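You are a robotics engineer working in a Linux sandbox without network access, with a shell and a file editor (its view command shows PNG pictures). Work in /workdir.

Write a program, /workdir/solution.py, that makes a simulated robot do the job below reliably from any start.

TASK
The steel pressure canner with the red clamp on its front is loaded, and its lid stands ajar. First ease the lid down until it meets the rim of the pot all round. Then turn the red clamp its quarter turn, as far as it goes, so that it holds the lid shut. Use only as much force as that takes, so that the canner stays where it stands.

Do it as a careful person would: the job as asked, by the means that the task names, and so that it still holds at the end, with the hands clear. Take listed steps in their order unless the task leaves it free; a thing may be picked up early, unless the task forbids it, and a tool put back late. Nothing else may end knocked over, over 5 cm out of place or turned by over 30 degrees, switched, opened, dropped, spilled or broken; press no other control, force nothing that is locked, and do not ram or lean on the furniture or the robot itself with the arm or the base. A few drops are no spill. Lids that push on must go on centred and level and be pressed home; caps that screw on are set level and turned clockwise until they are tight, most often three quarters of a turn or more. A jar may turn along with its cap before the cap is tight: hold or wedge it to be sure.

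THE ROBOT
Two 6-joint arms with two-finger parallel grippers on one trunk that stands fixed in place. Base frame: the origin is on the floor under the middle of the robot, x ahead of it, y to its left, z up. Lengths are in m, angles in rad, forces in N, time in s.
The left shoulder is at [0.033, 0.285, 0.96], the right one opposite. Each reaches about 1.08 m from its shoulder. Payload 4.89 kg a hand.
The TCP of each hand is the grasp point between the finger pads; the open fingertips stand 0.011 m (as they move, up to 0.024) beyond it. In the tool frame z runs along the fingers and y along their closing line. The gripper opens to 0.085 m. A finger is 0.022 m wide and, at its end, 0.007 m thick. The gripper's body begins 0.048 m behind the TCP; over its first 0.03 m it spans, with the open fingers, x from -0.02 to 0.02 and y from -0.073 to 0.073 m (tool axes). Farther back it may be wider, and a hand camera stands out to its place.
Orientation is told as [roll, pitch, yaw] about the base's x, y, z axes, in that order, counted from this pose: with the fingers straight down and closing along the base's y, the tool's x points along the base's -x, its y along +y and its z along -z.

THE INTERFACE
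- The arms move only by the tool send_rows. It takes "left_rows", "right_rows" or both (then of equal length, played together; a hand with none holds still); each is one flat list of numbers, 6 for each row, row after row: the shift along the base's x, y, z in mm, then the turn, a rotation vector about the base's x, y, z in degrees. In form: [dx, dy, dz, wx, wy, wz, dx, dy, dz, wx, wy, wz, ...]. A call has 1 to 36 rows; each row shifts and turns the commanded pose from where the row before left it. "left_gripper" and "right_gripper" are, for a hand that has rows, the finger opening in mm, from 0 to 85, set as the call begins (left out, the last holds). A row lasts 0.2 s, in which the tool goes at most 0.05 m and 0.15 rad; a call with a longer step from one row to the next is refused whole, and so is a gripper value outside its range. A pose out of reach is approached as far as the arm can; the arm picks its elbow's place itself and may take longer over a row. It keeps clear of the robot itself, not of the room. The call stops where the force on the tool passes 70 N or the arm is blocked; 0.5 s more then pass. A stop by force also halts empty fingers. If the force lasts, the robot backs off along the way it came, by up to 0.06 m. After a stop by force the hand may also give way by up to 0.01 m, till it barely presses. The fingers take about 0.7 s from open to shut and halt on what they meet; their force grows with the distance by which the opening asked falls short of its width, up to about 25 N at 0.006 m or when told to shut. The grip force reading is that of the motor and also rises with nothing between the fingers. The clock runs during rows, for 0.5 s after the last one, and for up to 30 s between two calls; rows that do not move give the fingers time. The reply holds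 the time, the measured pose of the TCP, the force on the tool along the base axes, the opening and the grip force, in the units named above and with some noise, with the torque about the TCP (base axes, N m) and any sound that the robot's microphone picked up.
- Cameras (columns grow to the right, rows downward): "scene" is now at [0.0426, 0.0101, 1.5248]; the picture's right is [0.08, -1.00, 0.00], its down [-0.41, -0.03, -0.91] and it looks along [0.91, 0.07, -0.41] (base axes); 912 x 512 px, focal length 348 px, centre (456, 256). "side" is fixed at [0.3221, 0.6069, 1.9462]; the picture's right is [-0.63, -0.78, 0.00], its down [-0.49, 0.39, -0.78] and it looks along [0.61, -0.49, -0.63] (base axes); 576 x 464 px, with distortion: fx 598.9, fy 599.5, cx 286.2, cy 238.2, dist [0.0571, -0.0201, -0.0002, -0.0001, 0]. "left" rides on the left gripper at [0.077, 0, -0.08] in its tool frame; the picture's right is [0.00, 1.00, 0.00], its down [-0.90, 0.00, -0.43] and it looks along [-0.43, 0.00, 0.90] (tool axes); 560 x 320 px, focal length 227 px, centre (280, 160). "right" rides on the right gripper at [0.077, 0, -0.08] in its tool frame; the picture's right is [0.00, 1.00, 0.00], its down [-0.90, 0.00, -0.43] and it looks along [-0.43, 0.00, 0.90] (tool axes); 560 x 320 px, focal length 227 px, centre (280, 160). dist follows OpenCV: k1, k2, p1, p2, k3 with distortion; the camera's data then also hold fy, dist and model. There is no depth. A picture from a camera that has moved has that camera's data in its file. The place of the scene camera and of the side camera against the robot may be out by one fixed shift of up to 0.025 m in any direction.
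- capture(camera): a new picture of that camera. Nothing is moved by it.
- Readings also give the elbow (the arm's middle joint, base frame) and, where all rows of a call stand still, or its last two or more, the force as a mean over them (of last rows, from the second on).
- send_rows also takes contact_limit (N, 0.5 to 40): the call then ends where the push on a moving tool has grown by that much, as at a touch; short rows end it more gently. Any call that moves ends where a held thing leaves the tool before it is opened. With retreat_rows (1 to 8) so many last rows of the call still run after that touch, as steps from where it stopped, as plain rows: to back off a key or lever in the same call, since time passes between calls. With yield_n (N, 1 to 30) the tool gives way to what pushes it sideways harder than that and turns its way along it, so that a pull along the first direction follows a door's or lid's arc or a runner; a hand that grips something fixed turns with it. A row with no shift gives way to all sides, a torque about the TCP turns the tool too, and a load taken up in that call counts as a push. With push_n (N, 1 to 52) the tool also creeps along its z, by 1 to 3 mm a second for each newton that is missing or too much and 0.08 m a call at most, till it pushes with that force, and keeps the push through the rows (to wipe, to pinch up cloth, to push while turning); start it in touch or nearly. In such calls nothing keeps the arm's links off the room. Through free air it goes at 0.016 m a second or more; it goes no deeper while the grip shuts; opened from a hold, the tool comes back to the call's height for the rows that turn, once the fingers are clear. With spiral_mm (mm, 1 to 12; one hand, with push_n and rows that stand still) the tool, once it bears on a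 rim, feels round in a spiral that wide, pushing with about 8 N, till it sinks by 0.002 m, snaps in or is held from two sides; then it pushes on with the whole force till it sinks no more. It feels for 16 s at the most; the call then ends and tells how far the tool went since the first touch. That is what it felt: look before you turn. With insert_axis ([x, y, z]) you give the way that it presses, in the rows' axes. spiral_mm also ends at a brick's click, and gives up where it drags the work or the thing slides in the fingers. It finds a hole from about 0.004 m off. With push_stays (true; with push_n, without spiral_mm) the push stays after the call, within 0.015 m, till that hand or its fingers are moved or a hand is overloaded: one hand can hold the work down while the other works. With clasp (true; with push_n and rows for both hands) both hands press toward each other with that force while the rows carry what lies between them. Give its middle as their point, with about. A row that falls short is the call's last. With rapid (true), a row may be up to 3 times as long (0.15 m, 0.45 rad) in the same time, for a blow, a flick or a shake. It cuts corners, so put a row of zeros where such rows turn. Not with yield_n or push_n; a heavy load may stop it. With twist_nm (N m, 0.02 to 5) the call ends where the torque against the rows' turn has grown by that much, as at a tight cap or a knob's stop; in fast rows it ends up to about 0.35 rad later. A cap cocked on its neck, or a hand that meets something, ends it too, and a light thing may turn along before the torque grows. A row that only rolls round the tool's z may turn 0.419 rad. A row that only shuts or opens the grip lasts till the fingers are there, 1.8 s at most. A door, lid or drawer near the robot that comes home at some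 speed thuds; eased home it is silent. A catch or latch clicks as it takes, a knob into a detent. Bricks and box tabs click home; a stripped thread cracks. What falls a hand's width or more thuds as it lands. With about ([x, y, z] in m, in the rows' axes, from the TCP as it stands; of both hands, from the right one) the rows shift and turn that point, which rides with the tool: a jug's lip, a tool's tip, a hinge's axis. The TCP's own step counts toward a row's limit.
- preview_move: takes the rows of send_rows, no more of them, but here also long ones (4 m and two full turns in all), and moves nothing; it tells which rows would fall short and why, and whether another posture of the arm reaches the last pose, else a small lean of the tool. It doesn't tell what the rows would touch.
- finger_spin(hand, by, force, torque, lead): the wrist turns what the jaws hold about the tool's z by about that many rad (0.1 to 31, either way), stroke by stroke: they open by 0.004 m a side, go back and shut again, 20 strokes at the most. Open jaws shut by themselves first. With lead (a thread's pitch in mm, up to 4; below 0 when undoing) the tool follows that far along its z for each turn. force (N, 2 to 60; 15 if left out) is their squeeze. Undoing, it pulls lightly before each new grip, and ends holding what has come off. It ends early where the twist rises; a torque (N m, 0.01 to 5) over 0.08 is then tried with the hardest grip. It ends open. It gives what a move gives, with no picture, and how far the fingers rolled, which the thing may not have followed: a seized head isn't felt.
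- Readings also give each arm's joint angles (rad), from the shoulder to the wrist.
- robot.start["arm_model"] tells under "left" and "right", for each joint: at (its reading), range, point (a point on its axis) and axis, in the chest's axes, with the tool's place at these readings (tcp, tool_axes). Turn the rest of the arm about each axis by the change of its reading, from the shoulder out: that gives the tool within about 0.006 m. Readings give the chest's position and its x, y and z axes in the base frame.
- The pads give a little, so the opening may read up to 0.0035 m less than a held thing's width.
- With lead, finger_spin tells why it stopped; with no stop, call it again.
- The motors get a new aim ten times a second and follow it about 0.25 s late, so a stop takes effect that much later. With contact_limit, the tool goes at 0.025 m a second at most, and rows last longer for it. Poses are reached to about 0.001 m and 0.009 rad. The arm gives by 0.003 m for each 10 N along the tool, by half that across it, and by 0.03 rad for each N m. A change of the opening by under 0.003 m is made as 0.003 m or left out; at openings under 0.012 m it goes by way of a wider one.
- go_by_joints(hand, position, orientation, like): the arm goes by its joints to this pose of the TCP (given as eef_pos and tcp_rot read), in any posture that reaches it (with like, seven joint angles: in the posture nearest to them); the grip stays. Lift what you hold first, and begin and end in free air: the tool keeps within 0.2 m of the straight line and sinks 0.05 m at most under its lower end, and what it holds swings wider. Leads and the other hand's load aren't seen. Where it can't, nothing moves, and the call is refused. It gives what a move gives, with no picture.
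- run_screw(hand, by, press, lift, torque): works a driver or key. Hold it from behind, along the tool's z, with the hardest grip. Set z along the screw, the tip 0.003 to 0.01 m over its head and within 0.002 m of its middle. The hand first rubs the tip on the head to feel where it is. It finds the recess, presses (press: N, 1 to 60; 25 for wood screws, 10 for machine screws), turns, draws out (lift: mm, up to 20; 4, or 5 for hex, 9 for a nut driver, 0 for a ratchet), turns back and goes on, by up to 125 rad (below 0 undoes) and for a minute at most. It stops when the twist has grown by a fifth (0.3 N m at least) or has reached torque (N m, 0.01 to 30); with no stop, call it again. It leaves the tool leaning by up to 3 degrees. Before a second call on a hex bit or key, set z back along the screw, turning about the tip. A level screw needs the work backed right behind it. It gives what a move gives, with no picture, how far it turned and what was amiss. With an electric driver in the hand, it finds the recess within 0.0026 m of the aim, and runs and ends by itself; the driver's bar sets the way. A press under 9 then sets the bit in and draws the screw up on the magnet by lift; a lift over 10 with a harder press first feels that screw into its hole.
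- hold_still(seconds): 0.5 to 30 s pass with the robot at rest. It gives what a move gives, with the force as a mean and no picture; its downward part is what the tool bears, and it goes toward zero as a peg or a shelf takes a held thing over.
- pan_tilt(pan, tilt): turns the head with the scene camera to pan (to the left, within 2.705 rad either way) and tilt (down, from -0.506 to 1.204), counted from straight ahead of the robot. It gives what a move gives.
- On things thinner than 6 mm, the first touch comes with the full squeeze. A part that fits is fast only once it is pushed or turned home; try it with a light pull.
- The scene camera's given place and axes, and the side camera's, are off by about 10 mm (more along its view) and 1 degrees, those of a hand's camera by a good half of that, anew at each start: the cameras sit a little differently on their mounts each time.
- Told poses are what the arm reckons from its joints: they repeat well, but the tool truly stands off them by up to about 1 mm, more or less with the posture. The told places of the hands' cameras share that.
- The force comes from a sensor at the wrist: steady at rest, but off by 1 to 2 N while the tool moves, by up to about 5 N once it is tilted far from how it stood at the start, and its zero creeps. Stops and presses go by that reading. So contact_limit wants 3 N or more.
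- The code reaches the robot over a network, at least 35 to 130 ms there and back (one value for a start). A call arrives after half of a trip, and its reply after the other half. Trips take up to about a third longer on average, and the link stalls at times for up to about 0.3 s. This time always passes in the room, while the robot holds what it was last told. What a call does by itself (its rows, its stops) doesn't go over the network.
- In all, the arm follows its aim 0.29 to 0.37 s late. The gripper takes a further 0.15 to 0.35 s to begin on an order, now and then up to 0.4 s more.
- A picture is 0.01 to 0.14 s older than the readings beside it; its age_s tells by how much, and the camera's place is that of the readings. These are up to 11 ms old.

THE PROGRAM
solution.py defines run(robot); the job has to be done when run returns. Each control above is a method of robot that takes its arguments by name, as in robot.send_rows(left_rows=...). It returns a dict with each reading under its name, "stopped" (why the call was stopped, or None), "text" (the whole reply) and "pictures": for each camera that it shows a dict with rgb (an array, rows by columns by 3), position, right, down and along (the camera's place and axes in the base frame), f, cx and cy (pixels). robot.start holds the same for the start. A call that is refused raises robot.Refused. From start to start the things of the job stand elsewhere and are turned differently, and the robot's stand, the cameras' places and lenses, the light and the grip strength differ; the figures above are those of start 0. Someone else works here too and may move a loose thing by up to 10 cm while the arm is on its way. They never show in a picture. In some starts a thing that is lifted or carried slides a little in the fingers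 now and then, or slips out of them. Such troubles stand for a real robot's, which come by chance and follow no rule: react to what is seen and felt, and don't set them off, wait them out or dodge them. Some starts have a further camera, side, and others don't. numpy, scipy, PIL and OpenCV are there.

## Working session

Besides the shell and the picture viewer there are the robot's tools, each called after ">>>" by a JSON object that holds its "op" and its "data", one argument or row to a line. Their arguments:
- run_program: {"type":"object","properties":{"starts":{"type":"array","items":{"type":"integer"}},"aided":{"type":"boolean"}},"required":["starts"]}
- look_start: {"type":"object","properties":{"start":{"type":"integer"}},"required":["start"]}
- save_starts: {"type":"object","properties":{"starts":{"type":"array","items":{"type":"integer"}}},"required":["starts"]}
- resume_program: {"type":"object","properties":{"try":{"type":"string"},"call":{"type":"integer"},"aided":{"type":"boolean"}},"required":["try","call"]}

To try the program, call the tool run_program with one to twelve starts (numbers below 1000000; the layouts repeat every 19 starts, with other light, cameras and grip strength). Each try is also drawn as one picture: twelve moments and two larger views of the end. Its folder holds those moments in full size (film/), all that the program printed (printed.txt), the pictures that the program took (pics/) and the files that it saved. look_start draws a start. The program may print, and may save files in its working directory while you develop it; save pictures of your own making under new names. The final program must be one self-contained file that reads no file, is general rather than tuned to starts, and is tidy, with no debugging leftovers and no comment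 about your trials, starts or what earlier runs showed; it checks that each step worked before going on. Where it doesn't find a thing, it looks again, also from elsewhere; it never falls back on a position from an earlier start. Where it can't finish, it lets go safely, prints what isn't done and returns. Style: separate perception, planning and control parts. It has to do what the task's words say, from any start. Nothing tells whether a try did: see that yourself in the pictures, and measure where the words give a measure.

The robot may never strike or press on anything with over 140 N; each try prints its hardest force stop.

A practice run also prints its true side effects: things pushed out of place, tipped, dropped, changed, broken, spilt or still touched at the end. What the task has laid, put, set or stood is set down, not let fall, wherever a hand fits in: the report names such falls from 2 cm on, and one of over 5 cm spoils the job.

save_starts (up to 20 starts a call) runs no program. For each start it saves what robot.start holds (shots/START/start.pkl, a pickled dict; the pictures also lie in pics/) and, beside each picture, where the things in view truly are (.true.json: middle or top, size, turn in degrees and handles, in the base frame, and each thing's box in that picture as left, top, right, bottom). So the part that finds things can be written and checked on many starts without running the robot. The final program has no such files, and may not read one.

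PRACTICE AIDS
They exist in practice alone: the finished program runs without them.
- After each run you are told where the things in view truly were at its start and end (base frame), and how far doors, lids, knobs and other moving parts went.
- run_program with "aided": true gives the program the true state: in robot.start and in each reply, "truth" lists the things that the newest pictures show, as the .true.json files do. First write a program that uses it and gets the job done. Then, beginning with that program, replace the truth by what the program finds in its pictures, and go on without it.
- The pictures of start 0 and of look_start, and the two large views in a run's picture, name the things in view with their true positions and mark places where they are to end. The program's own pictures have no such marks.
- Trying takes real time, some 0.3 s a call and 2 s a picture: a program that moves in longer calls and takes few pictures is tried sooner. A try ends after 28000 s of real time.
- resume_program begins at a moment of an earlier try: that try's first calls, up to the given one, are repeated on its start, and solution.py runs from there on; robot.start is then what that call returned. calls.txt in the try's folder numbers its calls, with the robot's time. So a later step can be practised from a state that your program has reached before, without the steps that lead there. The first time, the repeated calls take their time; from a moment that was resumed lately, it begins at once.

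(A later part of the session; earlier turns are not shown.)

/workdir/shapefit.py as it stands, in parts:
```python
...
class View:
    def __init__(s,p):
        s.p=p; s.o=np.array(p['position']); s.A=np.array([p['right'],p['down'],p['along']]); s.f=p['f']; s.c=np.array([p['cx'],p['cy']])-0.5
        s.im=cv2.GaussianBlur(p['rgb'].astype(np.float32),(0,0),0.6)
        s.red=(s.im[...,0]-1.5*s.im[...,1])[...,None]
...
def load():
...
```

View /workdir/tmp/m.png

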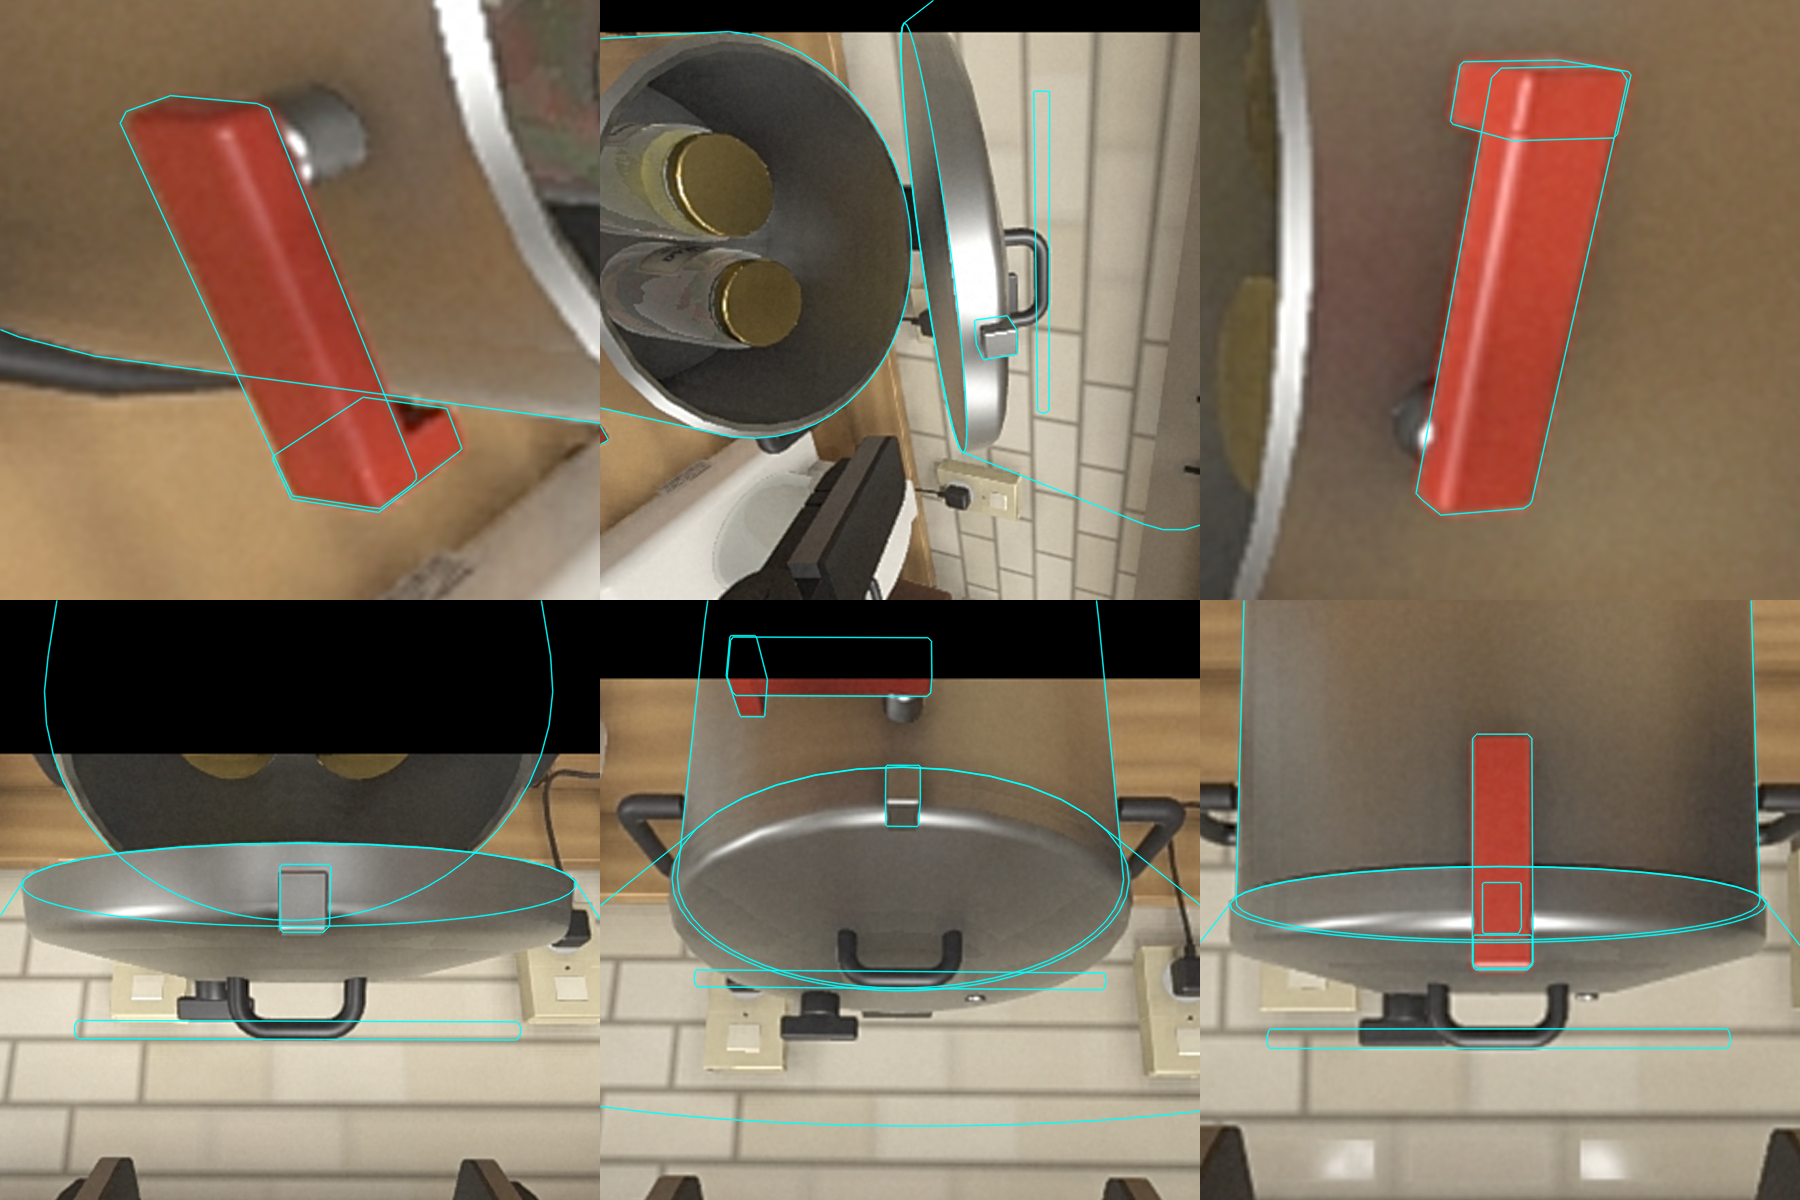

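```bash
cd /workdir; cat > solution.py <<'E'
"""Ease the pressure canner's lid shut, then turn its red clamp over the lid.

Lengths are in metres, forces in newtons, angles in degrees; poses are 4 x 4 matrices.
"""
import itertools
from typing import NamedTuple

import cv2
import numpy as np
from scipy.optimize import least_squares
from scipy.spatial.transform import Rotation


class Trouble(Exception):
    """A step did not work."""


# ======================================================================================
# Geometry
# ======================================================================================

def pose(shift=(0.0, 0.0, 0.0), yaw=0.0, pitch=0.0, roll=0.0):
    """Frame at `shift` whose x axis is turned left by `yaw` and down by `pitch`."""
    frame = np.eye(4)
    frame[:3, :3] = Rotation.from_euler("ZYX", [yaw, pitch, roll], degrees=True).as_matrix()
    frame[:3, 3] = shift
    return frame


def turn_about(point, **angles):
    return pose(point, **angles) @ pose(-np.asarray(point))


def apply(frame, points):
    return np.asarray(points) @ frame[:3, :3].T + frame[:3, 3]


def turn_between(start, end):
    """Rotation vector, in the base's axes, from one pose to another."""
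    return Rotation.from_matrix(end[:3, :3] @ start[:3, :3].T).as_rotvec(degrees=True)


def rings(*profile):
    """Corners of a body of revolution, from (radius, height) pairs."""
    round_about = np.linspace(0.0, 2 * np.pi, 48, endpoint=False)
    return np.array([(radius * np.cos(a), radius * np.sin(a), height)
                     for radius, height in profile for a in round_about])


def block(xs, ys, zs, bevel):
    """Corners of a box with bevelled edges."""
    corners = np.array(list(itertools.product(xs, ys, zs)))
    inward = bevel * np.sign(corners.mean(axis=0) - corners)
    return np.vstack([corners + inward * (1 - axis) for axis in np.eye(3)])


def loop(x, half_width, foot, top, bend, rod):
    """Corners of the hull of a round rod that is bent into an arch across y."""
    quarter = np.radians(np.arange(0, 91, 15))
    half = [(half_width - bend + bend * np.cos(a), top - bend + bend * np.sin(a), a) for a in quarter]
    return np.array([(x + rod * np.sin(b), side * (y + rod * np.cos(b) * np.cos(a)),
                      z + rod * np.cos(b) * np.sin(a))
                     for y, z, a in half + [(half_width, foot, 0.0)]
                     for b in np.radians([-90, -45, 0, 45, 90]) for side in (-1, 1)])


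# The canner's frame lies on the pot's axis at the height of the hinge: x to the back, z up.
# The lid's parts are given as when it is shut, the clamp's from its pivot as when it is shut.
HINGE = np.array([0.140, 0.0, 0.0])
PIVOT = np.array([-0.140, 0.0, -0.050])
HANDLE = np.array([-0.060, 0.0, 0.035])
HANDLE_WIDTH = 0.058
CLAMP_FRONT, CLAMP_HALF_WIDTH, CLAMP_ENDS = -0.008, 0.009, (-0.0095, 0.0605)
LID_UNDERSIDE = (0.1275, -0.0235)
SHAPES = {
    "pot": rings((0.125, -0.025), (0.125, -0.191)),
    "lid": rings(LID_UNDERSIDE, (0.1275, -0.0075), (0.123, -0.002), (0.020, 0.024)),
    "underside": rings(LID_UNDERSIDE),
    "handle": loop(HANDLE[0], 0.025, 0.010, HANDLE[2], 0.010, 0.004),
    "bar": block((CLAMP_FRONT, 0.001), (-CLAMP_HALF_WIDTH, CLAMP_HALF_WIDTH), CLAMP_ENDS, 0.0013),
    "hook": block((CLAMP_FRONT, 0.0095), (-CLAMP_HALF_WIDTH, CLAMP_HALF_WIDTH), (0.051, CLAMP_ENDS[1]), 0.0005),
}
PARTS = {"pot": ("pot",), "lid": ("lid", "underside", "handle"), "clamp": ("bar", "hook")}


class Canner(NamedTuple):
    """Where the canner stands, and how far its lid and its clamp are from shut."""
    x: float
    y: float
    z: float
    yaw: float
    lid: float
    clamp: float

    def frame(self):
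        return pose(self[:3], yaw=self.yaw)

    def lid_frame(self, angle):
        return self.frame() @ turn_about(HINGE, pitch=angle)

    def clamp_frame(self, angle):
        return self.frame() @ pose(PIVOT, roll=angle)

    def bodies(self):
        """The corners of each convex body, in the base frame."""
        frames = {"pot": self.frame(), "lid": self.lid_frame(self.lid), "clamp": self.clamp_frame(self.clamp)}
        return {name: apply(frames[part], SHAPES[name]) for part, names in PARTS.items() for name in names}


# ======================================================================================
# Perception: the canner's outline is fitted to the edges in the pictures
# ======================================================================================

# A camera's mount error: its shift along, and its turn about, its own axes.
NO_MOUNT_ERROR = np.zeros(6)
MOUNT_UNKNOWN = np.array([0.004] * 3 + [0.5] * 3)
MOUNT_KNOWN = MOUNT_UNKNOWN / 1000
CANNER_SPREAD = np.array([0.05, 0.05, 0.05, 10.0, 10.0, 10.0])
HIDDEN_BY = {"pot": ("lid", "bar", "hook"), "lid": ("pot", "bar", "hook", "handle"),
             "underside": ("pot", "bar", "hook"), "handle": ("lid",), "bar": ("hook",), "hook": ("bar",)}
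OPEN_FINGER = np.vstack([block((-0.012, 0.012), (0.041, 0.053), (-0.020, 0.013), 0.0),
                         block((-0.020, 0.020), (0.030, 0.075), (-0.050, -0.030), 0.0)])
FAINT_EDGE, CLEAR_EDGE = 6.0, 16.0
ENOUGH_SUPPORT = 0.45


class View:
    """A picture and its camera; `tool` is the pose of the open hand that the camera rides on."""

    def __init__(self, picture, tool=None):
        self.image = cv2.GaussianBlur(picture["rgb"].astype(np.float32), (0, 0), 0.6)
        self.redness = self.image[..., 0] - 1.5 * self.image[..., 1]
        self.size = np.array(self.image.shape[1::-1])
        self.focal = picture["f"]
        self.centre = np.array([picture["cx"], picture["cy"]]) - 0.5
        self.frame = np.eye(4)
        self.frame[:3] = np.column_stack([picture[key] for key in ("right", "down", "along", "position")])
        self.fingers = [] if tool is None else [apply(tool, OPEN_FINGER * (1, side, 1)) for side in (-1, 1)]

    def camera(self, mount):
        return self.frame @ pose(mount[:3], *mount[3:])

    def project(self, bodies, mount):
        to_camera = np.linalg.inv(self.camera(mount))
        local = {name: apply(to_camera, corners) for name, corners in bodies.items()}
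        return {name: p[:, :2] / np.maximum(p[:, 2:], 0.005) * self.focal + self.centre for name, p in local.items()}

    def rays(self, pixels, mount):
        local = np.column_stack([(pixels - self.centre) / self.focal, np.ones(len(pixels))])
        return local @ self.camera(mount)[:3, :3].T

    def edges(self, points, normals, reach, red):
        """Offset and strength of the clearest edge within `reach` pixels along each normal."""
        offsets = np.arange(-reach - 0.5, reach + 0.51, 0.25)
        at = (points[:, None] + offsets[:, None] * normals[:, None]).astype(np.float32)
        profiles = cv2.remap(self.redness if red else self.image, at[..., 0], at[..., 1], cv2.INTER_LINEAR)
        steps = profiles[:, :-4] - profiles[:, 4:]
        steps = steps if red else np.linalg.norm(steps, axis=2)
        best = steps.argmax(axis=1)
        is_peak = (best > 0) & (best < steps.shape[1] - 1)
        return offsets[2:-2][best], np.maximum(steps.max(axis=1), 0.0) * is_peak


class Outline(NamedTuple):
    """Points on a body's outline, each between two of its corners, and the edges found beside them."""
    body: str
    first: np.ndarray
    second: np.ndarray
    share: np.ndarray
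    normals: np.ndarray
    found: np.ndarray
    strength: np.ndarray

    def misfit(self, pixels):
        corners = pixels[self.body]
        points = corners[self.first] * (1 - self.share) + corners[self.second] * self.share
        return np.sum((points - self.found) * self.normals, axis=1)


def hull_of(pixels):
    """Indices of the corners on the convex hull, and the outward normals and lengths of its sides."""
    order = cv2.convexHull(pixels.astype(np.float32), returnPoints=False)[:, 0]
    sides = np.roll(pixels[order], -1, axis=0) - pixels[order]
    lengths = np.linalg.norm(sides, axis=1) + 1e-9
    return order, sides[:, ::-1] * (1, -1) / lengths[:, None], lengths


def trace_outlines(view, canner, mount, reach, parts=tuple(PARTS)):
    """The visible outlines of the canner's parts, matched to edges within `reach` pixels."""
    fingers = {f"finger {n}": corners for n, corners in enumerate(view.fingers)}
    pixels = view.project({**canner.bodies(), **fingers}, mount)
    hulls = {name: hull_of(corners) for name, corners in pixels.items()}
    eye_height = apply(np.linalg.inv(canner.lid_frame(canner.lid)), view.frame[:3, 3])[2]

    def covered(points, name, margin):
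        order, normals, _ = hulls[name]
        return np.all(points @ normals.T - np.sum(pixels[name][order] * normals, axis=1) < margin, axis=1)

    outlines = []
    for body in (name for part in parts for name in PARTS[part]):
        if body == "underside" and eye_height > LID_UNDERSIDE[1] - 0.02:
            continue
        red = body in PARTS["clamp"]
        order, normals, lengths = hulls[body]
        ends = np.cumsum(lengths)
        along = np.arange(0.5, ends[-1], max(1.5 if red or body == "handle" else 4.0, ends[-1] / 400))
        side = np.searchsorted(ends, along)
        first, second = order[side], np.roll(order, -1)[side]
        share = (1 - (ends[side] - along) / lengths[side])[:, None]
        points = pixels[body][first] * (1 - share) + pixels[body][second] * share
        seen = np.all((points > reach + 1) & (points < view.size - reach - 2), axis=1)
        for name in HIDDEN_BY[body]:
            seen &= ~covered(points, name, -0.5 if red else 2.0)
        for name in fingers:
            seen &= ~covered(points, name, reach + 4.0)
        if seen.any():
            points, outward = points[seen], normals[side[seen]]
            offset, strength = view.edges(points, outward, reach, red)
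            outlines.append(Outline(body, first[seen], second[seen], share[seen], outward,
                                    points + offset[:, None] * outward, strength))
    return outlines, pixels


def support(view, canner, mount, part, tolerance=1.25):
    """Share of a part's outline that lies on edges of the picture; None if hardly any of it is in view."""
    outlines, pixels = trace_outlines(view, canner, mount, 2 * tolerance, [part])
    if sum(len(outline.found) for outline in outlines) < 20:
        return None
    return np.concatenate([np.minimum(outline.strength / CLEAR_EDGE, 1.0)
                           * np.exp(-(outline.misfit(pixels) / tolerance) ** 2) for outline in outlines]).mean()


def least_support(views, canner, mount):
    """The poorest support that a part has in a view; zero if no view shows some part."""
    shares = [[support(view, canner, mount, part) for view in views] for part in PARTS]
    return min(min((share for share in row if share is not None), default=0.0) for row in shares)


def fit(views, canner, mount, mount_spread, reaches=(7, 5, 3.5, 2.5, 2.5)):
    """The canner and the mount error that bring the outlines onto the edges in all views."""
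    prior, spread = np.r_[canner, mount], np.r_[CANNER_SPREAD, mount_spread]
    state = prior.copy()
    for reach in reaches:
        traced = [trace_outlines(view, Canner(*state[:6]), state[6:], reach)[0] for view in views]
        if not any(traced):
            break
        usable = np.concatenate([outline.strength > FAINT_EDGE for outlines in traced for outline in outlines])

        def misfits(values):
            bodies = Canner(*values[:6]).bodies()
            pixels = [view.project(bodies, values[6:]) for view in views]
            return np.concatenate([outline.misfit(seen) for outlines, seen in zip(traced, pixels)
                                   for outline in outlines])[usable]

        errors = misfits(state)
        slopes = np.column_stack([misfits(state + step) - errors for step in np.diag(spread * 1e-3)]) * 1e3
        change = np.zeros(len(state))
        for _ in range(5):
            weights = 0.3 / (1 + ((errors + slopes @ change) / (reach / 4)) ** 2)
            change = np.linalg.solve((slopes.T * weights) @ slopes + np.eye(len(state)),
                                     (prior - state) / spread - slopes.T @ (weights * errors))
        state += change * spread
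    return Canner(*state[:6]), state[6:]


def best_angle(view, canner, mount, part):
    """The canner with its lid or clamp at the angle that suits the picture best."""
    choices = [canner._replace(**{part: angle}) for angle in np.arange(0.0, 91.0, 1.5)]
    return max(choices, key=lambda choice: support(view, choice, mount, part, 2.0) or 0.0)


def red_bars(view):
    """The two ends, in pixels, of each red patch that is shaped like the clamp."""
    red, green = view.image[..., 0], view.image[..., 1]
    purity = (red - green) / (red + green + 20.0)
    bars = []
    for level in (0.42, 0.32, 0.22):
        for patch in cv2.findContours(np.uint8(purity > level), cv2.RETR_LIST, cv2.CHAIN_APPROX_SIMPLE)[0]:
            middle, sides, turn = cv2.minAreaRect(patch)
            length, width = max(sides) + 1, min(sides) + 1
            if length < 12 or not 2.0 < length / width < 6.5 or cv2.contourArea(patch) < 0.65 * np.prod(sides):
                continue
            turn = np.radians(turn + 90 * (sides[1] > sides[0]))
            half = length / 2 * np.array([np.cos(turn), np.sin(turn)])
            if all(np.linalg.norm(bar.mean(axis=0) - middle) > width / 2 for bar in bars):
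                bars.append(np.array([middle - half, middle + half]))
    return bars


def canner_behind(view, bar, mount, yaw, scale):
    """The canner whose clamp would show as `bar` if it were turned by `yaw`; None if there is none."""
    axes = pose(yaw=yaw)[:3, :3]
    rays = view.rays(bar, mount) @ axes
    if rays[:, 0].min() < 0.2:
        return None
    pivot_end, hook_end = sorted(rays / rays[:, :1], key=lambda ray: ray[2] - ray[1])
    span = hook_end - pivot_end
    depth = scale * np.ptp(CLAMP_ENDS) / np.linalg.norm(span)
    clamp = np.degrees(np.arctan2(-span[1], span[2]))
    if not (-15 < clamp < 105 and depth < 1.6):
        return None
    pivot = depth * pivot_end - apply(pose(roll=clamp), (CLAMP_FRONT / 2, 0.0, CLAMP_ENDS[0]))
    return Canner(*(view.camera(mount)[:3, 3] + axes @ (pivot - PIVOT)), yaw, 45.0, clamp)


def detect(view, mount):
    """Finds the canner in one picture, by a red bar with a pot and a lid around it; None if it isn't there."""
    guesses = []
    for bar in red_bars(view):
        choices = [canner_behind(view, bar, mount, yaw, scale)
                   for yaw in np.arange(-44.0, 45.0, 4.0) for scale in (0.92, 0.96, 1.0, 1.04, 1.08, 1.13)]
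        rated = [(support(view, choice, mount, "pot", 2.0) or 0.0, choice) for choice in choices if choice]
        guesses += sorted(rated, reverse=True)[:3]
    fits = [fit([view], best_angle(view, guess, mount, "lid"), mount, MOUNT_KNOWN)[0]
            for _, guess in sorted(guesses, reverse=True)[:6]]
    share, canner = max(((least_support([view], canner, mount), canner) for canner in fits), default=(0.0, None))
    return canner if share >= ENOUGH_SUPPORT else None
E
cat > devlib.py <<'E'
import pickle, json, glob, numpy as np, cv2, time
import solution as S
def truth_of(things):
    T={t['name']:t for t in things}
    H=np.array(T['pressure canner lid']['pivot']); C=np.array(T['canner lid clamp']['pivot'])
    return S.Canner(*(H+C)[:2]/2,H[2],np.degrees(np.arctan2(*(H-C)[1::-1])),T['pressure canner lid']['now'],T['canner lid clamp']['now'])
def fmt(d): return np.array2string(np.array(d)*[1000,1000,1000,1,1,1],precision=1,suppress_small=True,floatmode='fixed',sign=' ')
def sups(v,c,m): return [None if (s:=S.support(v,c,m,p)) is None else round(float(s),2) for p in S.PARTS]
def tool_of(ps):
    T=np.eye(4); T[:3,3]=ps[0]; T[:3,:3]=ps[1]; return T
def draw(v,c,m,r=None,Sz=600,P=(-0.08,0,0.0)):
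    px=v.project({'a':S.apply(c.frame(),[P])},m)['a'][0]
    if r is None: r=0.2*v.focal/np.linalg.norm(v.frame[:3,3]-S.apply(c.frame(),P))
    k=Sz/(2*r); M=np.array([[k,0,Sz/2-k*px[0]],[0,k,Sz/2-k*px[1]]])
    im=cv2.warpAffine(np.uint8(v.image),M,(Sz,Sz),flags=cv2.INTER_CUBIC); im=(255*(im/255.)**0.75).astype(np.uint8)
    ol,pix=S.trace_outlines(v,c,m,2.5)
    for o in ol:
        e=o.misfit(pix); pts=o.found+e[:,None]*o.normals
        for p,ee,st in zip(pts,e,o.strength):
            cv2.circle(im,tuple(np.round((p*k+M[:,2])*8).astype(int)),10,(0,255,0) if abs(ee)<1 and st>S.FAINT_EDGE else (255,0,255),-1,cv2.LINE_AA,3)
    return im
def sheet(ims,path='tmp/m.png',n=3):
    ims=list(ims); ims+=[ims[0]*0]*(-len(ims)%n)
    cv2.imwrite(path,np.vstack([np.hstack(ims[r*n:r*n+n]) for r in range(len(ims)//n)])[...,::-1])
E
cat > t_scene.py <<'E'
from devlib import *
import sys, os
for i in sorted(int(x) for x in os.listdir('shots')):
    if len(sys.argv)>1 and i<int(sys.argv[1]): continue
    s=pickle.load(open(f'shots/{i}/start.pkl','rb')); tr=truth_of(json.load(open(f'shots/{i}/pics/000_scene.true.json'))['things'])
    v=S.View(s['pictures']['scene']); t=time.time(); c=S.detect(v,S.NO_MOUNT_ERROR)
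    print(i,len(S.red_bars(v)),'%.1fs'%(time.time()-t),None if c is None else (fmt(np.array(c)-tr),sups(v,c,S.NO_MOUNT_ERROR)),flush=True)
E
python3 t_scene.py
```

```text
0 2 0.6s ('[-7.5  0.9  2.7 -0.5 -0.4  0.6]', [0.72, 0.82, 0.88])
1 2 0.6s ('[ 35.9  16.9 -29.1  -0.4   1.3  -5.7]', [0.77, 0.89, 0.58])
2 4 0.8s ('[-19.1  24.0  12.0   0.3  -0.1  -0.5]', [0.77, 0.88, 0.85])
3 4 0.8s ('[-17.6   6.3 -24.4  -0.1   1.3  -6.6]', [0.73, 0.89, 0.69])
4 2 0.6s ('[-31.0  -1.9  11.1  -0.7  -0.2   0.2]', [0.74, 0.86, 0.89])
5 4 0.8s ('[  6.2 -38.9   0.0  -0.7  -0.2  -0.2]', [0.76, 0.84, 0.9])
6 4 0.8s ('[-17.3 -17.4   4.2   0.4  -0.2   0.9]', [0.8, 0.83, 0.81])
7 4 0.9s ('[-7.8 -3.8 15.3 -0.1 -0.3 -1.2]', [0.64, 0.8, 0.88])
8 4 0.9s ('[ 6.1 15.5 -0.3  0.2 -0.3  1.3]', [0.81, 0.91, 0.81])
9 3 0.7s ('[-17.5 -12.8 -12.4   0.3   0.3  -2.9]', [0.69, 0.9, 0.83])
10 5 0.9s ('[-21.2   9.4  -1.1  -0.1   0.1  -1.1]', [0.77, 0.84, 0.93])
11 2 0.8s ('[ -2.7 -24.7  -4.6  -1.2   0.2  -1.3]', [0.68, 0.85, 0.83])
12 4 0.9s ('[ 14.7 -20.6  19.0   0.1  -0.5   2.1]', [0.77, 0.87, 0.88])
13 2 0.7s ('[-17.7 -24.9 -21.2  -0.3   0.7  -3.2]', [0.84, 0.86, 0.76])
14 3 0.8s ('[ 19.6 -29.0  -9.1  -0.4   0.2  -2.7]', [0.78, 0.78, 0.86])
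15 3 0.9s ('[  7.5   3.5 -19.2   0.4   0.7  -4.4]', [0.71, 0.92, 0.71])
16 2 0.6s ('[16.1 -7.8 -8.4 -0.3  0.3 -1.0]', [0.79, 0.82, 0.81])
17 4 0.7s ('[ 17.6 -22.9   3.6  -1.4  -0.2   0.7]', [0.62, 0.84, 0.89])
18 3 0.7s ('[ 22.0   4.8 -15.8   0.4   0.7  -4.2]', [0.76, 0.86, 0.69])
19 4 0.9s None
```

```bash
cd /workdir && ls && cat solution.py
```

```text
devlib.py
geo0.py
kin.py
lib_ex.py
mont.py
ov.py
pics
runs
shapefit.py
shapeview.py
shots
solution.py
start0
summ.py
t_scene.py
tmp
"""Ease the pressure canner's lid shut, then turn its red clamp over the lid.

Lengths are in metres, forces in newtons, angles in degrees; poses are 4 x 4 matrices.
"""
import itertools
from typing import NamedTuple

import cv2
import numpy as np
from scipy.optimize import least_squares
from scipy.spatial.transform import Rotation


class Trouble(Exception):
    """A step did not work."""


# ======================================================================================
# Geometry
# ======================================================================================

def pose(shift=(0.0, 0.0, 0.0), yaw=0.0, pitch=0.0, roll=0.0):
    """Frame at `shift` whose x axis is turned left by `yaw` and down by `pitch`."""
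    frame = np.eye(4)
    frame[:3, :3] = Rotation.from_euler("ZYX", [yaw, pitch, roll], degrees=True).as_matrix()
    frame[:3, 3] = shift
    return frame


def turn_about(point, **angles):
    return pose(point, **angles) @ pose(-np.asarray(point))


def apply(frame, points):
    return np.asarray(points) @ frame[:3, :3].T + frame[:3, 3]


def turn_between(start, end):
    """Rotation vector, in the base's axes, from one pose to another."""
    return Rotation.from_matrix(end[:3, :3] @ start[:3, :3].T).as_rotvec(degrees=True)


def rings(*profile):
    """Corners of a body of revolution, from (radius, height) pairs."""
    round_about = np.linspace(0.0, 2 * np.pi, 48, endpoint=False)
    return np.array([(radius * np.cos(a), radius * np.sin(a), height)
                     for radius, height in profile for a in round_about])


def block(xs, ys, zs, bevel):
    """Corners of a box with bevelled edges."""
    corners = np.array(list(itertools.product(xs, ys, zs)))
    inward = bevel * np.sign(corners.mean(axis=0) - corners)
    return np.vstack([corners + inward * (1 - axis) for axis in np.eye(3)])


def loop(x, half_width, foot, top, bend, rod):
    """Corners of the hull of a round rod that is bent into an arch across y."""
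    quarter = np.radians(np.arange(0, 91, 15))
    half = [(half_width - bend + bend * np.cos(a), top - bend + bend * np.sin(a), a) for a in quarter]
    return np.array([(x + rod * np.sin(b), side * (y + rod * np.cos(b) * np.cos(a)),
                      z + rod * np.cos(b) * np.sin(a))
                     for y, z, a in half + [(half_width, foot, 0.0)]
                     for b in np.radians([-90, -45, 0, 45, 90]) for side in (-1, 1)])


# The canner's frame lies on the pot's axis at the height of the hinge: x to the back, z up.
# The lid's parts are given as when it is shut, the clamp's from its pivot as when it is shut.
HINGE = np.array([0.140, 0.0, 0.0])
PIVOT = np.array([-0.140, 0.0, -0.050])
HANDLE = np.array([-0.060, 0.0, 0.035])
HANDLE_WIDTH = 0.058
CLAMP_FRONT, CLAMP_HALF_WIDTH, CLAMP_ENDS = -0.008, 0.009, (-0.0095, 0.0605)
LID_UNDERSIDE = (0.1275, -0.0235)
SHAPES = {
    "pot": rings((0.125, -0.025), (0.125, -0.191)),
    "lid": rings(LID_UNDERSIDE, (0.1275, -0.0075), (0.123, -0.002), (0.020, 0.024)),
    "underside": rings(LID_UNDERSIDE),
    "handle": loop(HANDLE[0], 0.025, 0.010, HANDLE[2], 0.010, 0.004),
    "bar": block((CLAMP_FRONT, 0.001), (-CLAMP_HALF_WIDTH, CLAMP_HALF_WIDTH), CLAMP_ENDS, 0.0013),
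    "hook": block((CLAMP_FRONT, 0.0095), (-CLAMP_HALF_WIDTH, CLAMP_HALF_WIDTH), (0.051, CLAMP_ENDS[1]), 0.0005),
}
PARTS = {"pot": ("pot",), "lid": ("lid", "underside", "handle"), "clamp": ("bar", "hook")}


class Canner(NamedTuple):
    """Where the canner stands, and how far its lid and its clamp are from shut."""
    x: float
    y: float
    z: float
    yaw: float
    lid: float
    clamp: float

    def frame(self):
        return pose(self[:3], yaw=self.yaw)

    def lid_frame(self, angle):
        return self.frame() @ turn_about(HINGE, pitch=angle)

    def clamp_frame(self, angle):
        return self.frame() @ pose(PIVOT, roll=angle)

    def bodies(self):
        """The corners of each convex body, in the base frame."""
        frames = {"pot": self.frame(), "lid": self.lid_frame(self.lid), "clamp": self.clamp_frame(self.clamp)}
        return {name: apply(frames[part], SHAPES[name]) for part, names in PARTS.items() for name in names}


# ======================================================================================
# Perception: the canner's outline is fitted to the edges in the pictures
# ======================================================================================

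# A camera's mount error: its shift along, and its turn about, its own axes.
NO_MOUNT_ERROR = np.zeros(6)
MOUNT_UNKNOWN = np.array([0.004] * 3 + [0.5] * 3)
MOUNT_KNOWN = MOUNT_UNKNOWN / 1000
CANNER_SPREAD = np.array([0.05, 0.05, 0.05, 10.0, 10.0, 10.0])
HIDDEN_BY = {"pot": ("lid", "bar", "hook"), "lid": ("pot", "bar", "hook", "handle"),
             "underside": ("pot", "bar", "hook"), "handle": ("lid",), "bar": ("hook",), "hook": ("bar",)}
OPEN_FINGER = np.vstack([block((-0.012, 0.012), (0.041, 0.053), (-0.020, 0.013), 0.0),
                         block((-0.020, 0.020), (0.030, 0.075), (-0.050, -0.030), 0.0)])
FAINT_EDGE, CLEAR_EDGE = 6.0, 16.0
ENOUGH_SUPPORT = 0.45


class View:
    """A picture and its camera; `tool` is the pose of the open hand that the camera rides on."""

    def __init__(self, picture, tool=None):
        self.image = cv2.GaussianBlur(picture["rgb"].astype(np.float32), (0, 0), 0.6)
        self.redness = self.image[..., 0] - 1.5 * self.image[..., 1]
        self.size = np.array(self.image.shape[1::-1])
        self.focal = picture["f"]
        self.centre = np.array([picture["cx"], picture["cy"]]) - 0.5
        self.frame = np.eye(4)
        self.frame[:3] = np.column_stack([picture[key] for key in ("right", "down", "along", "position")])
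        self.fingers = [] if tool is None else [apply(tool, OPEN_FINGER * (1, side, 1)) for side in (-1, 1)]

    def camera(self, mount):
        return self.frame @ pose(mount[:3], *mount[3:])

    def project(self, bodies, mount):
        to_camera = np.linalg.inv(self.camera(mount))
        local = {name: apply(to_camera, corners) for name, corners in bodies.items()}
        return {name: p[:, :2] / np.maximum(p[:, 2:], 0.005) * self.focal + self.centre for name, p in local.items()}

    def rays(self, pixels, mount):
        local = np.column_stack([(pixels - self.centre) / self.focal, np.ones(len(pixels))])
        return local @ self.camera(mount)[:3, :3].T

    def edges(self, points, normals, reach, red):
        """Offset and strength of the clearest edge within `reach` pixels along each normal."""
        offsets = np.arange(-reach - 0.5, reach + 0.51, 0.25)
        at = (points[:, None] + offsets[:, None] * normals[:, None]).astype(np.float32)
        profiles = cv2.remap(self.redness if red else self.image, at[..., 0], at[..., 1], cv2.INTER_LINEAR)
        steps = profiles[:, :-4] - profiles[:, 4:]
        steps = steps if red else np.linalg.norm(steps, axis=2)
        best = steps.argmax(axis=1)
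        is_peak = (best > 0) & (best < steps.shape[1] - 1)
        return offsets[2:-2][best], np.maximum(steps.max(axis=1), 0.0) * is_peak


class Outline(NamedTuple):
    """Points on a body's outline, each between two of its corners, and the edges found beside them."""
    body: str
    first: np.ndarray
    second: np.ndarray
    share: np.ndarray
    normals: np.ndarray
    found: np.ndarray
    strength: np.ndarray

    def misfit(self, pixels):
        corners = pixels[self.body]
        points = corners[self.first] * (1 - self.share) + corners[self.second] * self.share
        return np.sum((points - self.found) * self.normals, axis=1)


def hull_of(pixels):
    """Indices of the corners on the convex hull, and the outward normals and lengths of its sides."""
    order = cv2.convexHull(pixels.astype(np.float32), returnPoints=False)[:, 0]
    sides = np.roll(pixels[order], -1, axis=0) - pixels[order]
    lengths = np.linalg.norm(sides, axis=1) + 1e-9
    return order, sides[:, ::-1] * (1, -1) / lengths[:, None], lengths


def trace_outlines(view, canner, mount, reach, parts=tuple(PARTS)):
    """The visible outlines of the canner's parts, matched to edges within `reach` pixels."""
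    fingers = {f"finger {n}": corners for n, corners in enumerate(view.fingers)}
    pixels = view.project({**canner.bodies(), **fingers}, mount)
    hulls = {name: hull_of(corners) for name, corners in pixels.items()}
    eye_height = apply(np.linalg.inv(canner.lid_frame(canner.lid)), view.frame[:3, 3])[2]

    def covered(points, name, margin):
        order, normals, _ = hulls[name]
        return np.all(points @ normals.T - np.sum(pixels[name][order] * normals, axis=1) < margin, axis=1)

    outlines = []
    for body in (name for part in parts for name in PARTS[part]):
        if body == "underside" and eye_height > LID_UNDERSIDE[1] - 0.02:
            continue
        red = body in PARTS["clamp"]
        order, normals, lengths = hulls[body]
        ends = np.cumsum(lengths)
        along = np.arange(0.5, ends[-1], max(1.5 if red or body == "handle" else 4.0, ends[-1] / 400))
        side = np.searchsorted(ends, along)
        first, second = order[side], np.roll(order, -1)[side]
        share = (1 - (ends[side] - along) / lengths[side])[:, None]
        points = pixels[body][first] * (1 - share) + pixels[body][second] * share
        seen = np.all((points > reach + 1) & (points < view.size - reach - 2), axis=1)
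        for name in HIDDEN_BY[body]:
            seen &= ~covered(points, name, -0.5 if red else 2.0)
        for name in fingers:
            seen &= ~covered(points, name, reach + 4.0)
        if seen.any():
            points, outward = points[seen], normals[side[seen]]
            offset, strength = view.edges(points, outward, reach, red)
            outlines.append(Outline(body, first[seen], second[seen], share[seen], outward,
                                    points + offset[:, None] * outward, strength))
    return outlines, pixels


def support(view, canner, mount, part, tolerance=1.25):
    """Share of a part's outline that lies on edges of the picture; None if hardly any of it is in view."""
    outlines, pixels = trace_outlines(view, canner, mount, 2 * tolerance, [part])
    if sum(len(outline.found) for outline in outlines) < 20:
        return None
    return np.concatenate([np.minimum(outline.strength / CLEAR_EDGE, 1.0)
                           * np.exp(-(outline.misfit(pixels) / tolerance) ** 2) for outline in outlines]).mean()


def least_support(views, canner, mount):
    """The poorest support that a part has in a view; zero if no view shows some part."""
    shares = [[support(view, canner, mount, part) for view in views] for part in PARTS]
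    return min(min((share for share in row if share is not None), default=0.0) for row in shares)


def fit(views, canner, mount, mount_spread, reaches=(7, 5, 3.5, 2.5, 2.5)):
    """The canner and the mount error that bring the outlines onto the edges in all views."""
    prior, spread = np.r_[canner, mount], np.r_[CANNER_SPREAD, mount_spread]
    state = prior.copy()
    for reach in reaches:
        traced = [trace_outlines(view, Canner(*state[:6]), state[6:], reach)[0] for view in views]
        if not any(traced):
            break
        usable = np.concatenate([outline.strength > FAINT_EDGE for outlines in traced for outline in outlines])

        def misfits(values):
            bodies = Canner(*values[:6]).bodies()
            pixels = [view.project(bodies, values[6:]) for view in views]
            return np.concatenate([outline.misfit(seen) for outlines, seen in zip(traced, pixels)
                                   for outline in outlines])[usable]

        errors = misfits(state)
        slopes = np.column_stack([misfits(state + step) - errors for step in np.diag(spread * 1e-3)]) * 1e3
        change = np.zeros(len(state))
        for _ in range(5):
            weights = 0.3 / (1 + ((errors + slopes @ change) / (reach / 4)) ** 2)
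            change = np.linalg.solve((slopes.T * weights) @ slopes + np.eye(len(state)),
                                     (prior - state) / spread - slopes.T @ (weights * errors))
        state += change * spread
    return Canner(*state[:6]), state[6:]


def best_angle(view, canner, mount, part):
    """The canner with its lid or clamp at the angle that suits the picture best."""
    choices = [canner._replace(**{part: angle}) for angle in np.arange(0.0, 91.0, 1.5)]
    return max(choices, key=lambda choice: support(view, choice, mount, part, 2.0) or 0.0)


def red_bars(view):
    """The two ends, in pixels, of each red patch that is shaped like the clamp."""
    red, green = view.image[..., 0], view.image[..., 1]
    purity = (red - green) / (red + green + 20.0)
    bars = []
    for level in (0.42, 0.32, 0.22):
        for patch in cv2.findContours(np.uint8(purity > level), cv2.RETR_LIST, cv2.CHAIN_APPROX_SIMPLE)[0]:
            middle, sides, turn = cv2.minAreaRect(patch)
            length, width = max(sides) + 1, min(sides) + 1
            if length < 12 or not 2.0 < length / width < 6.5 or cv2.contourArea(patch) < 0.65 * np.prod(sides):
                continue
            turn = np.radians(turn + 90 * (sides[1] > sides[0]))
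            half = length / 2 * np.array([np.cos(turn), np.sin(turn)])
            if all(np.linalg.norm(bar.mean(axis=0) - middle) > width / 2 for bar in bars):
                bars.append(np.array([middle - half, middle + half]))
    return bars


def canner_behind(view, bar, mount, yaw, scale):
    """The canner whose clamp would show as `bar` if it were turned by `yaw`; None if there is none."""
    axes = pose(yaw=yaw)[:3, :3]
    rays = view.rays(bar, mount) @ axes
    if rays[:, 0].min() < 0.2:
        return None
    pivot_end, hook_end = sorted(rays / rays[:, :1], key=lambda ray: ray[2] - ray[1])
    span = hook_end - pivot_end
    depth = scale * np.ptp(CLAMP_ENDS) / np.linalg.norm(span)
    clamp = np.degrees(np.arctan2(-span[1], span[2]))
    if not (-15 < clamp < 105 and depth < 1.6):
        return None
    pivot = depth * pivot_end - apply(pose(roll=clamp), (CLAMP_FRONT / 2, 0.0, CLAMP_ENDS[0]))
    return Canner(*(view.camera(mount)[:3, 3] + axes @ (pivot - PIVOT)), yaw, 45.0, clamp)


def detect(view, mount):
    """Finds the canner in one picture, by a red bar with a pot and a lid around it; None if it isn't there."""
    guesses = []
    for bar in red_bars(view):
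        choices = [canner_behind(view, bar, mount, yaw, scale)
                   for yaw in np.arange(-44.0, 45.0, 4.0) for scale in (0.92, 0.96, 1.0, 1.04, 1.08, 1.13)]
        rated = [(support(view, choice, mount, "pot", 2.0) or 0.0, choice) for choice in choices if choice]
        guesses += sorted(rated, reverse=True)[:3]
    fits = [fit([view], best_angle(view, guess, mount, "lid"), mount, MOUNT_KNOWN)[0]
            for _, guess in sorted(guesses, reverse=True)[:6]]
    share, canner = max(((least_support([view], canner, mount), canner) for canner in fits), default=(0.0, None))
    return canner if share >= ENOUGH_SUPPORT else None
```

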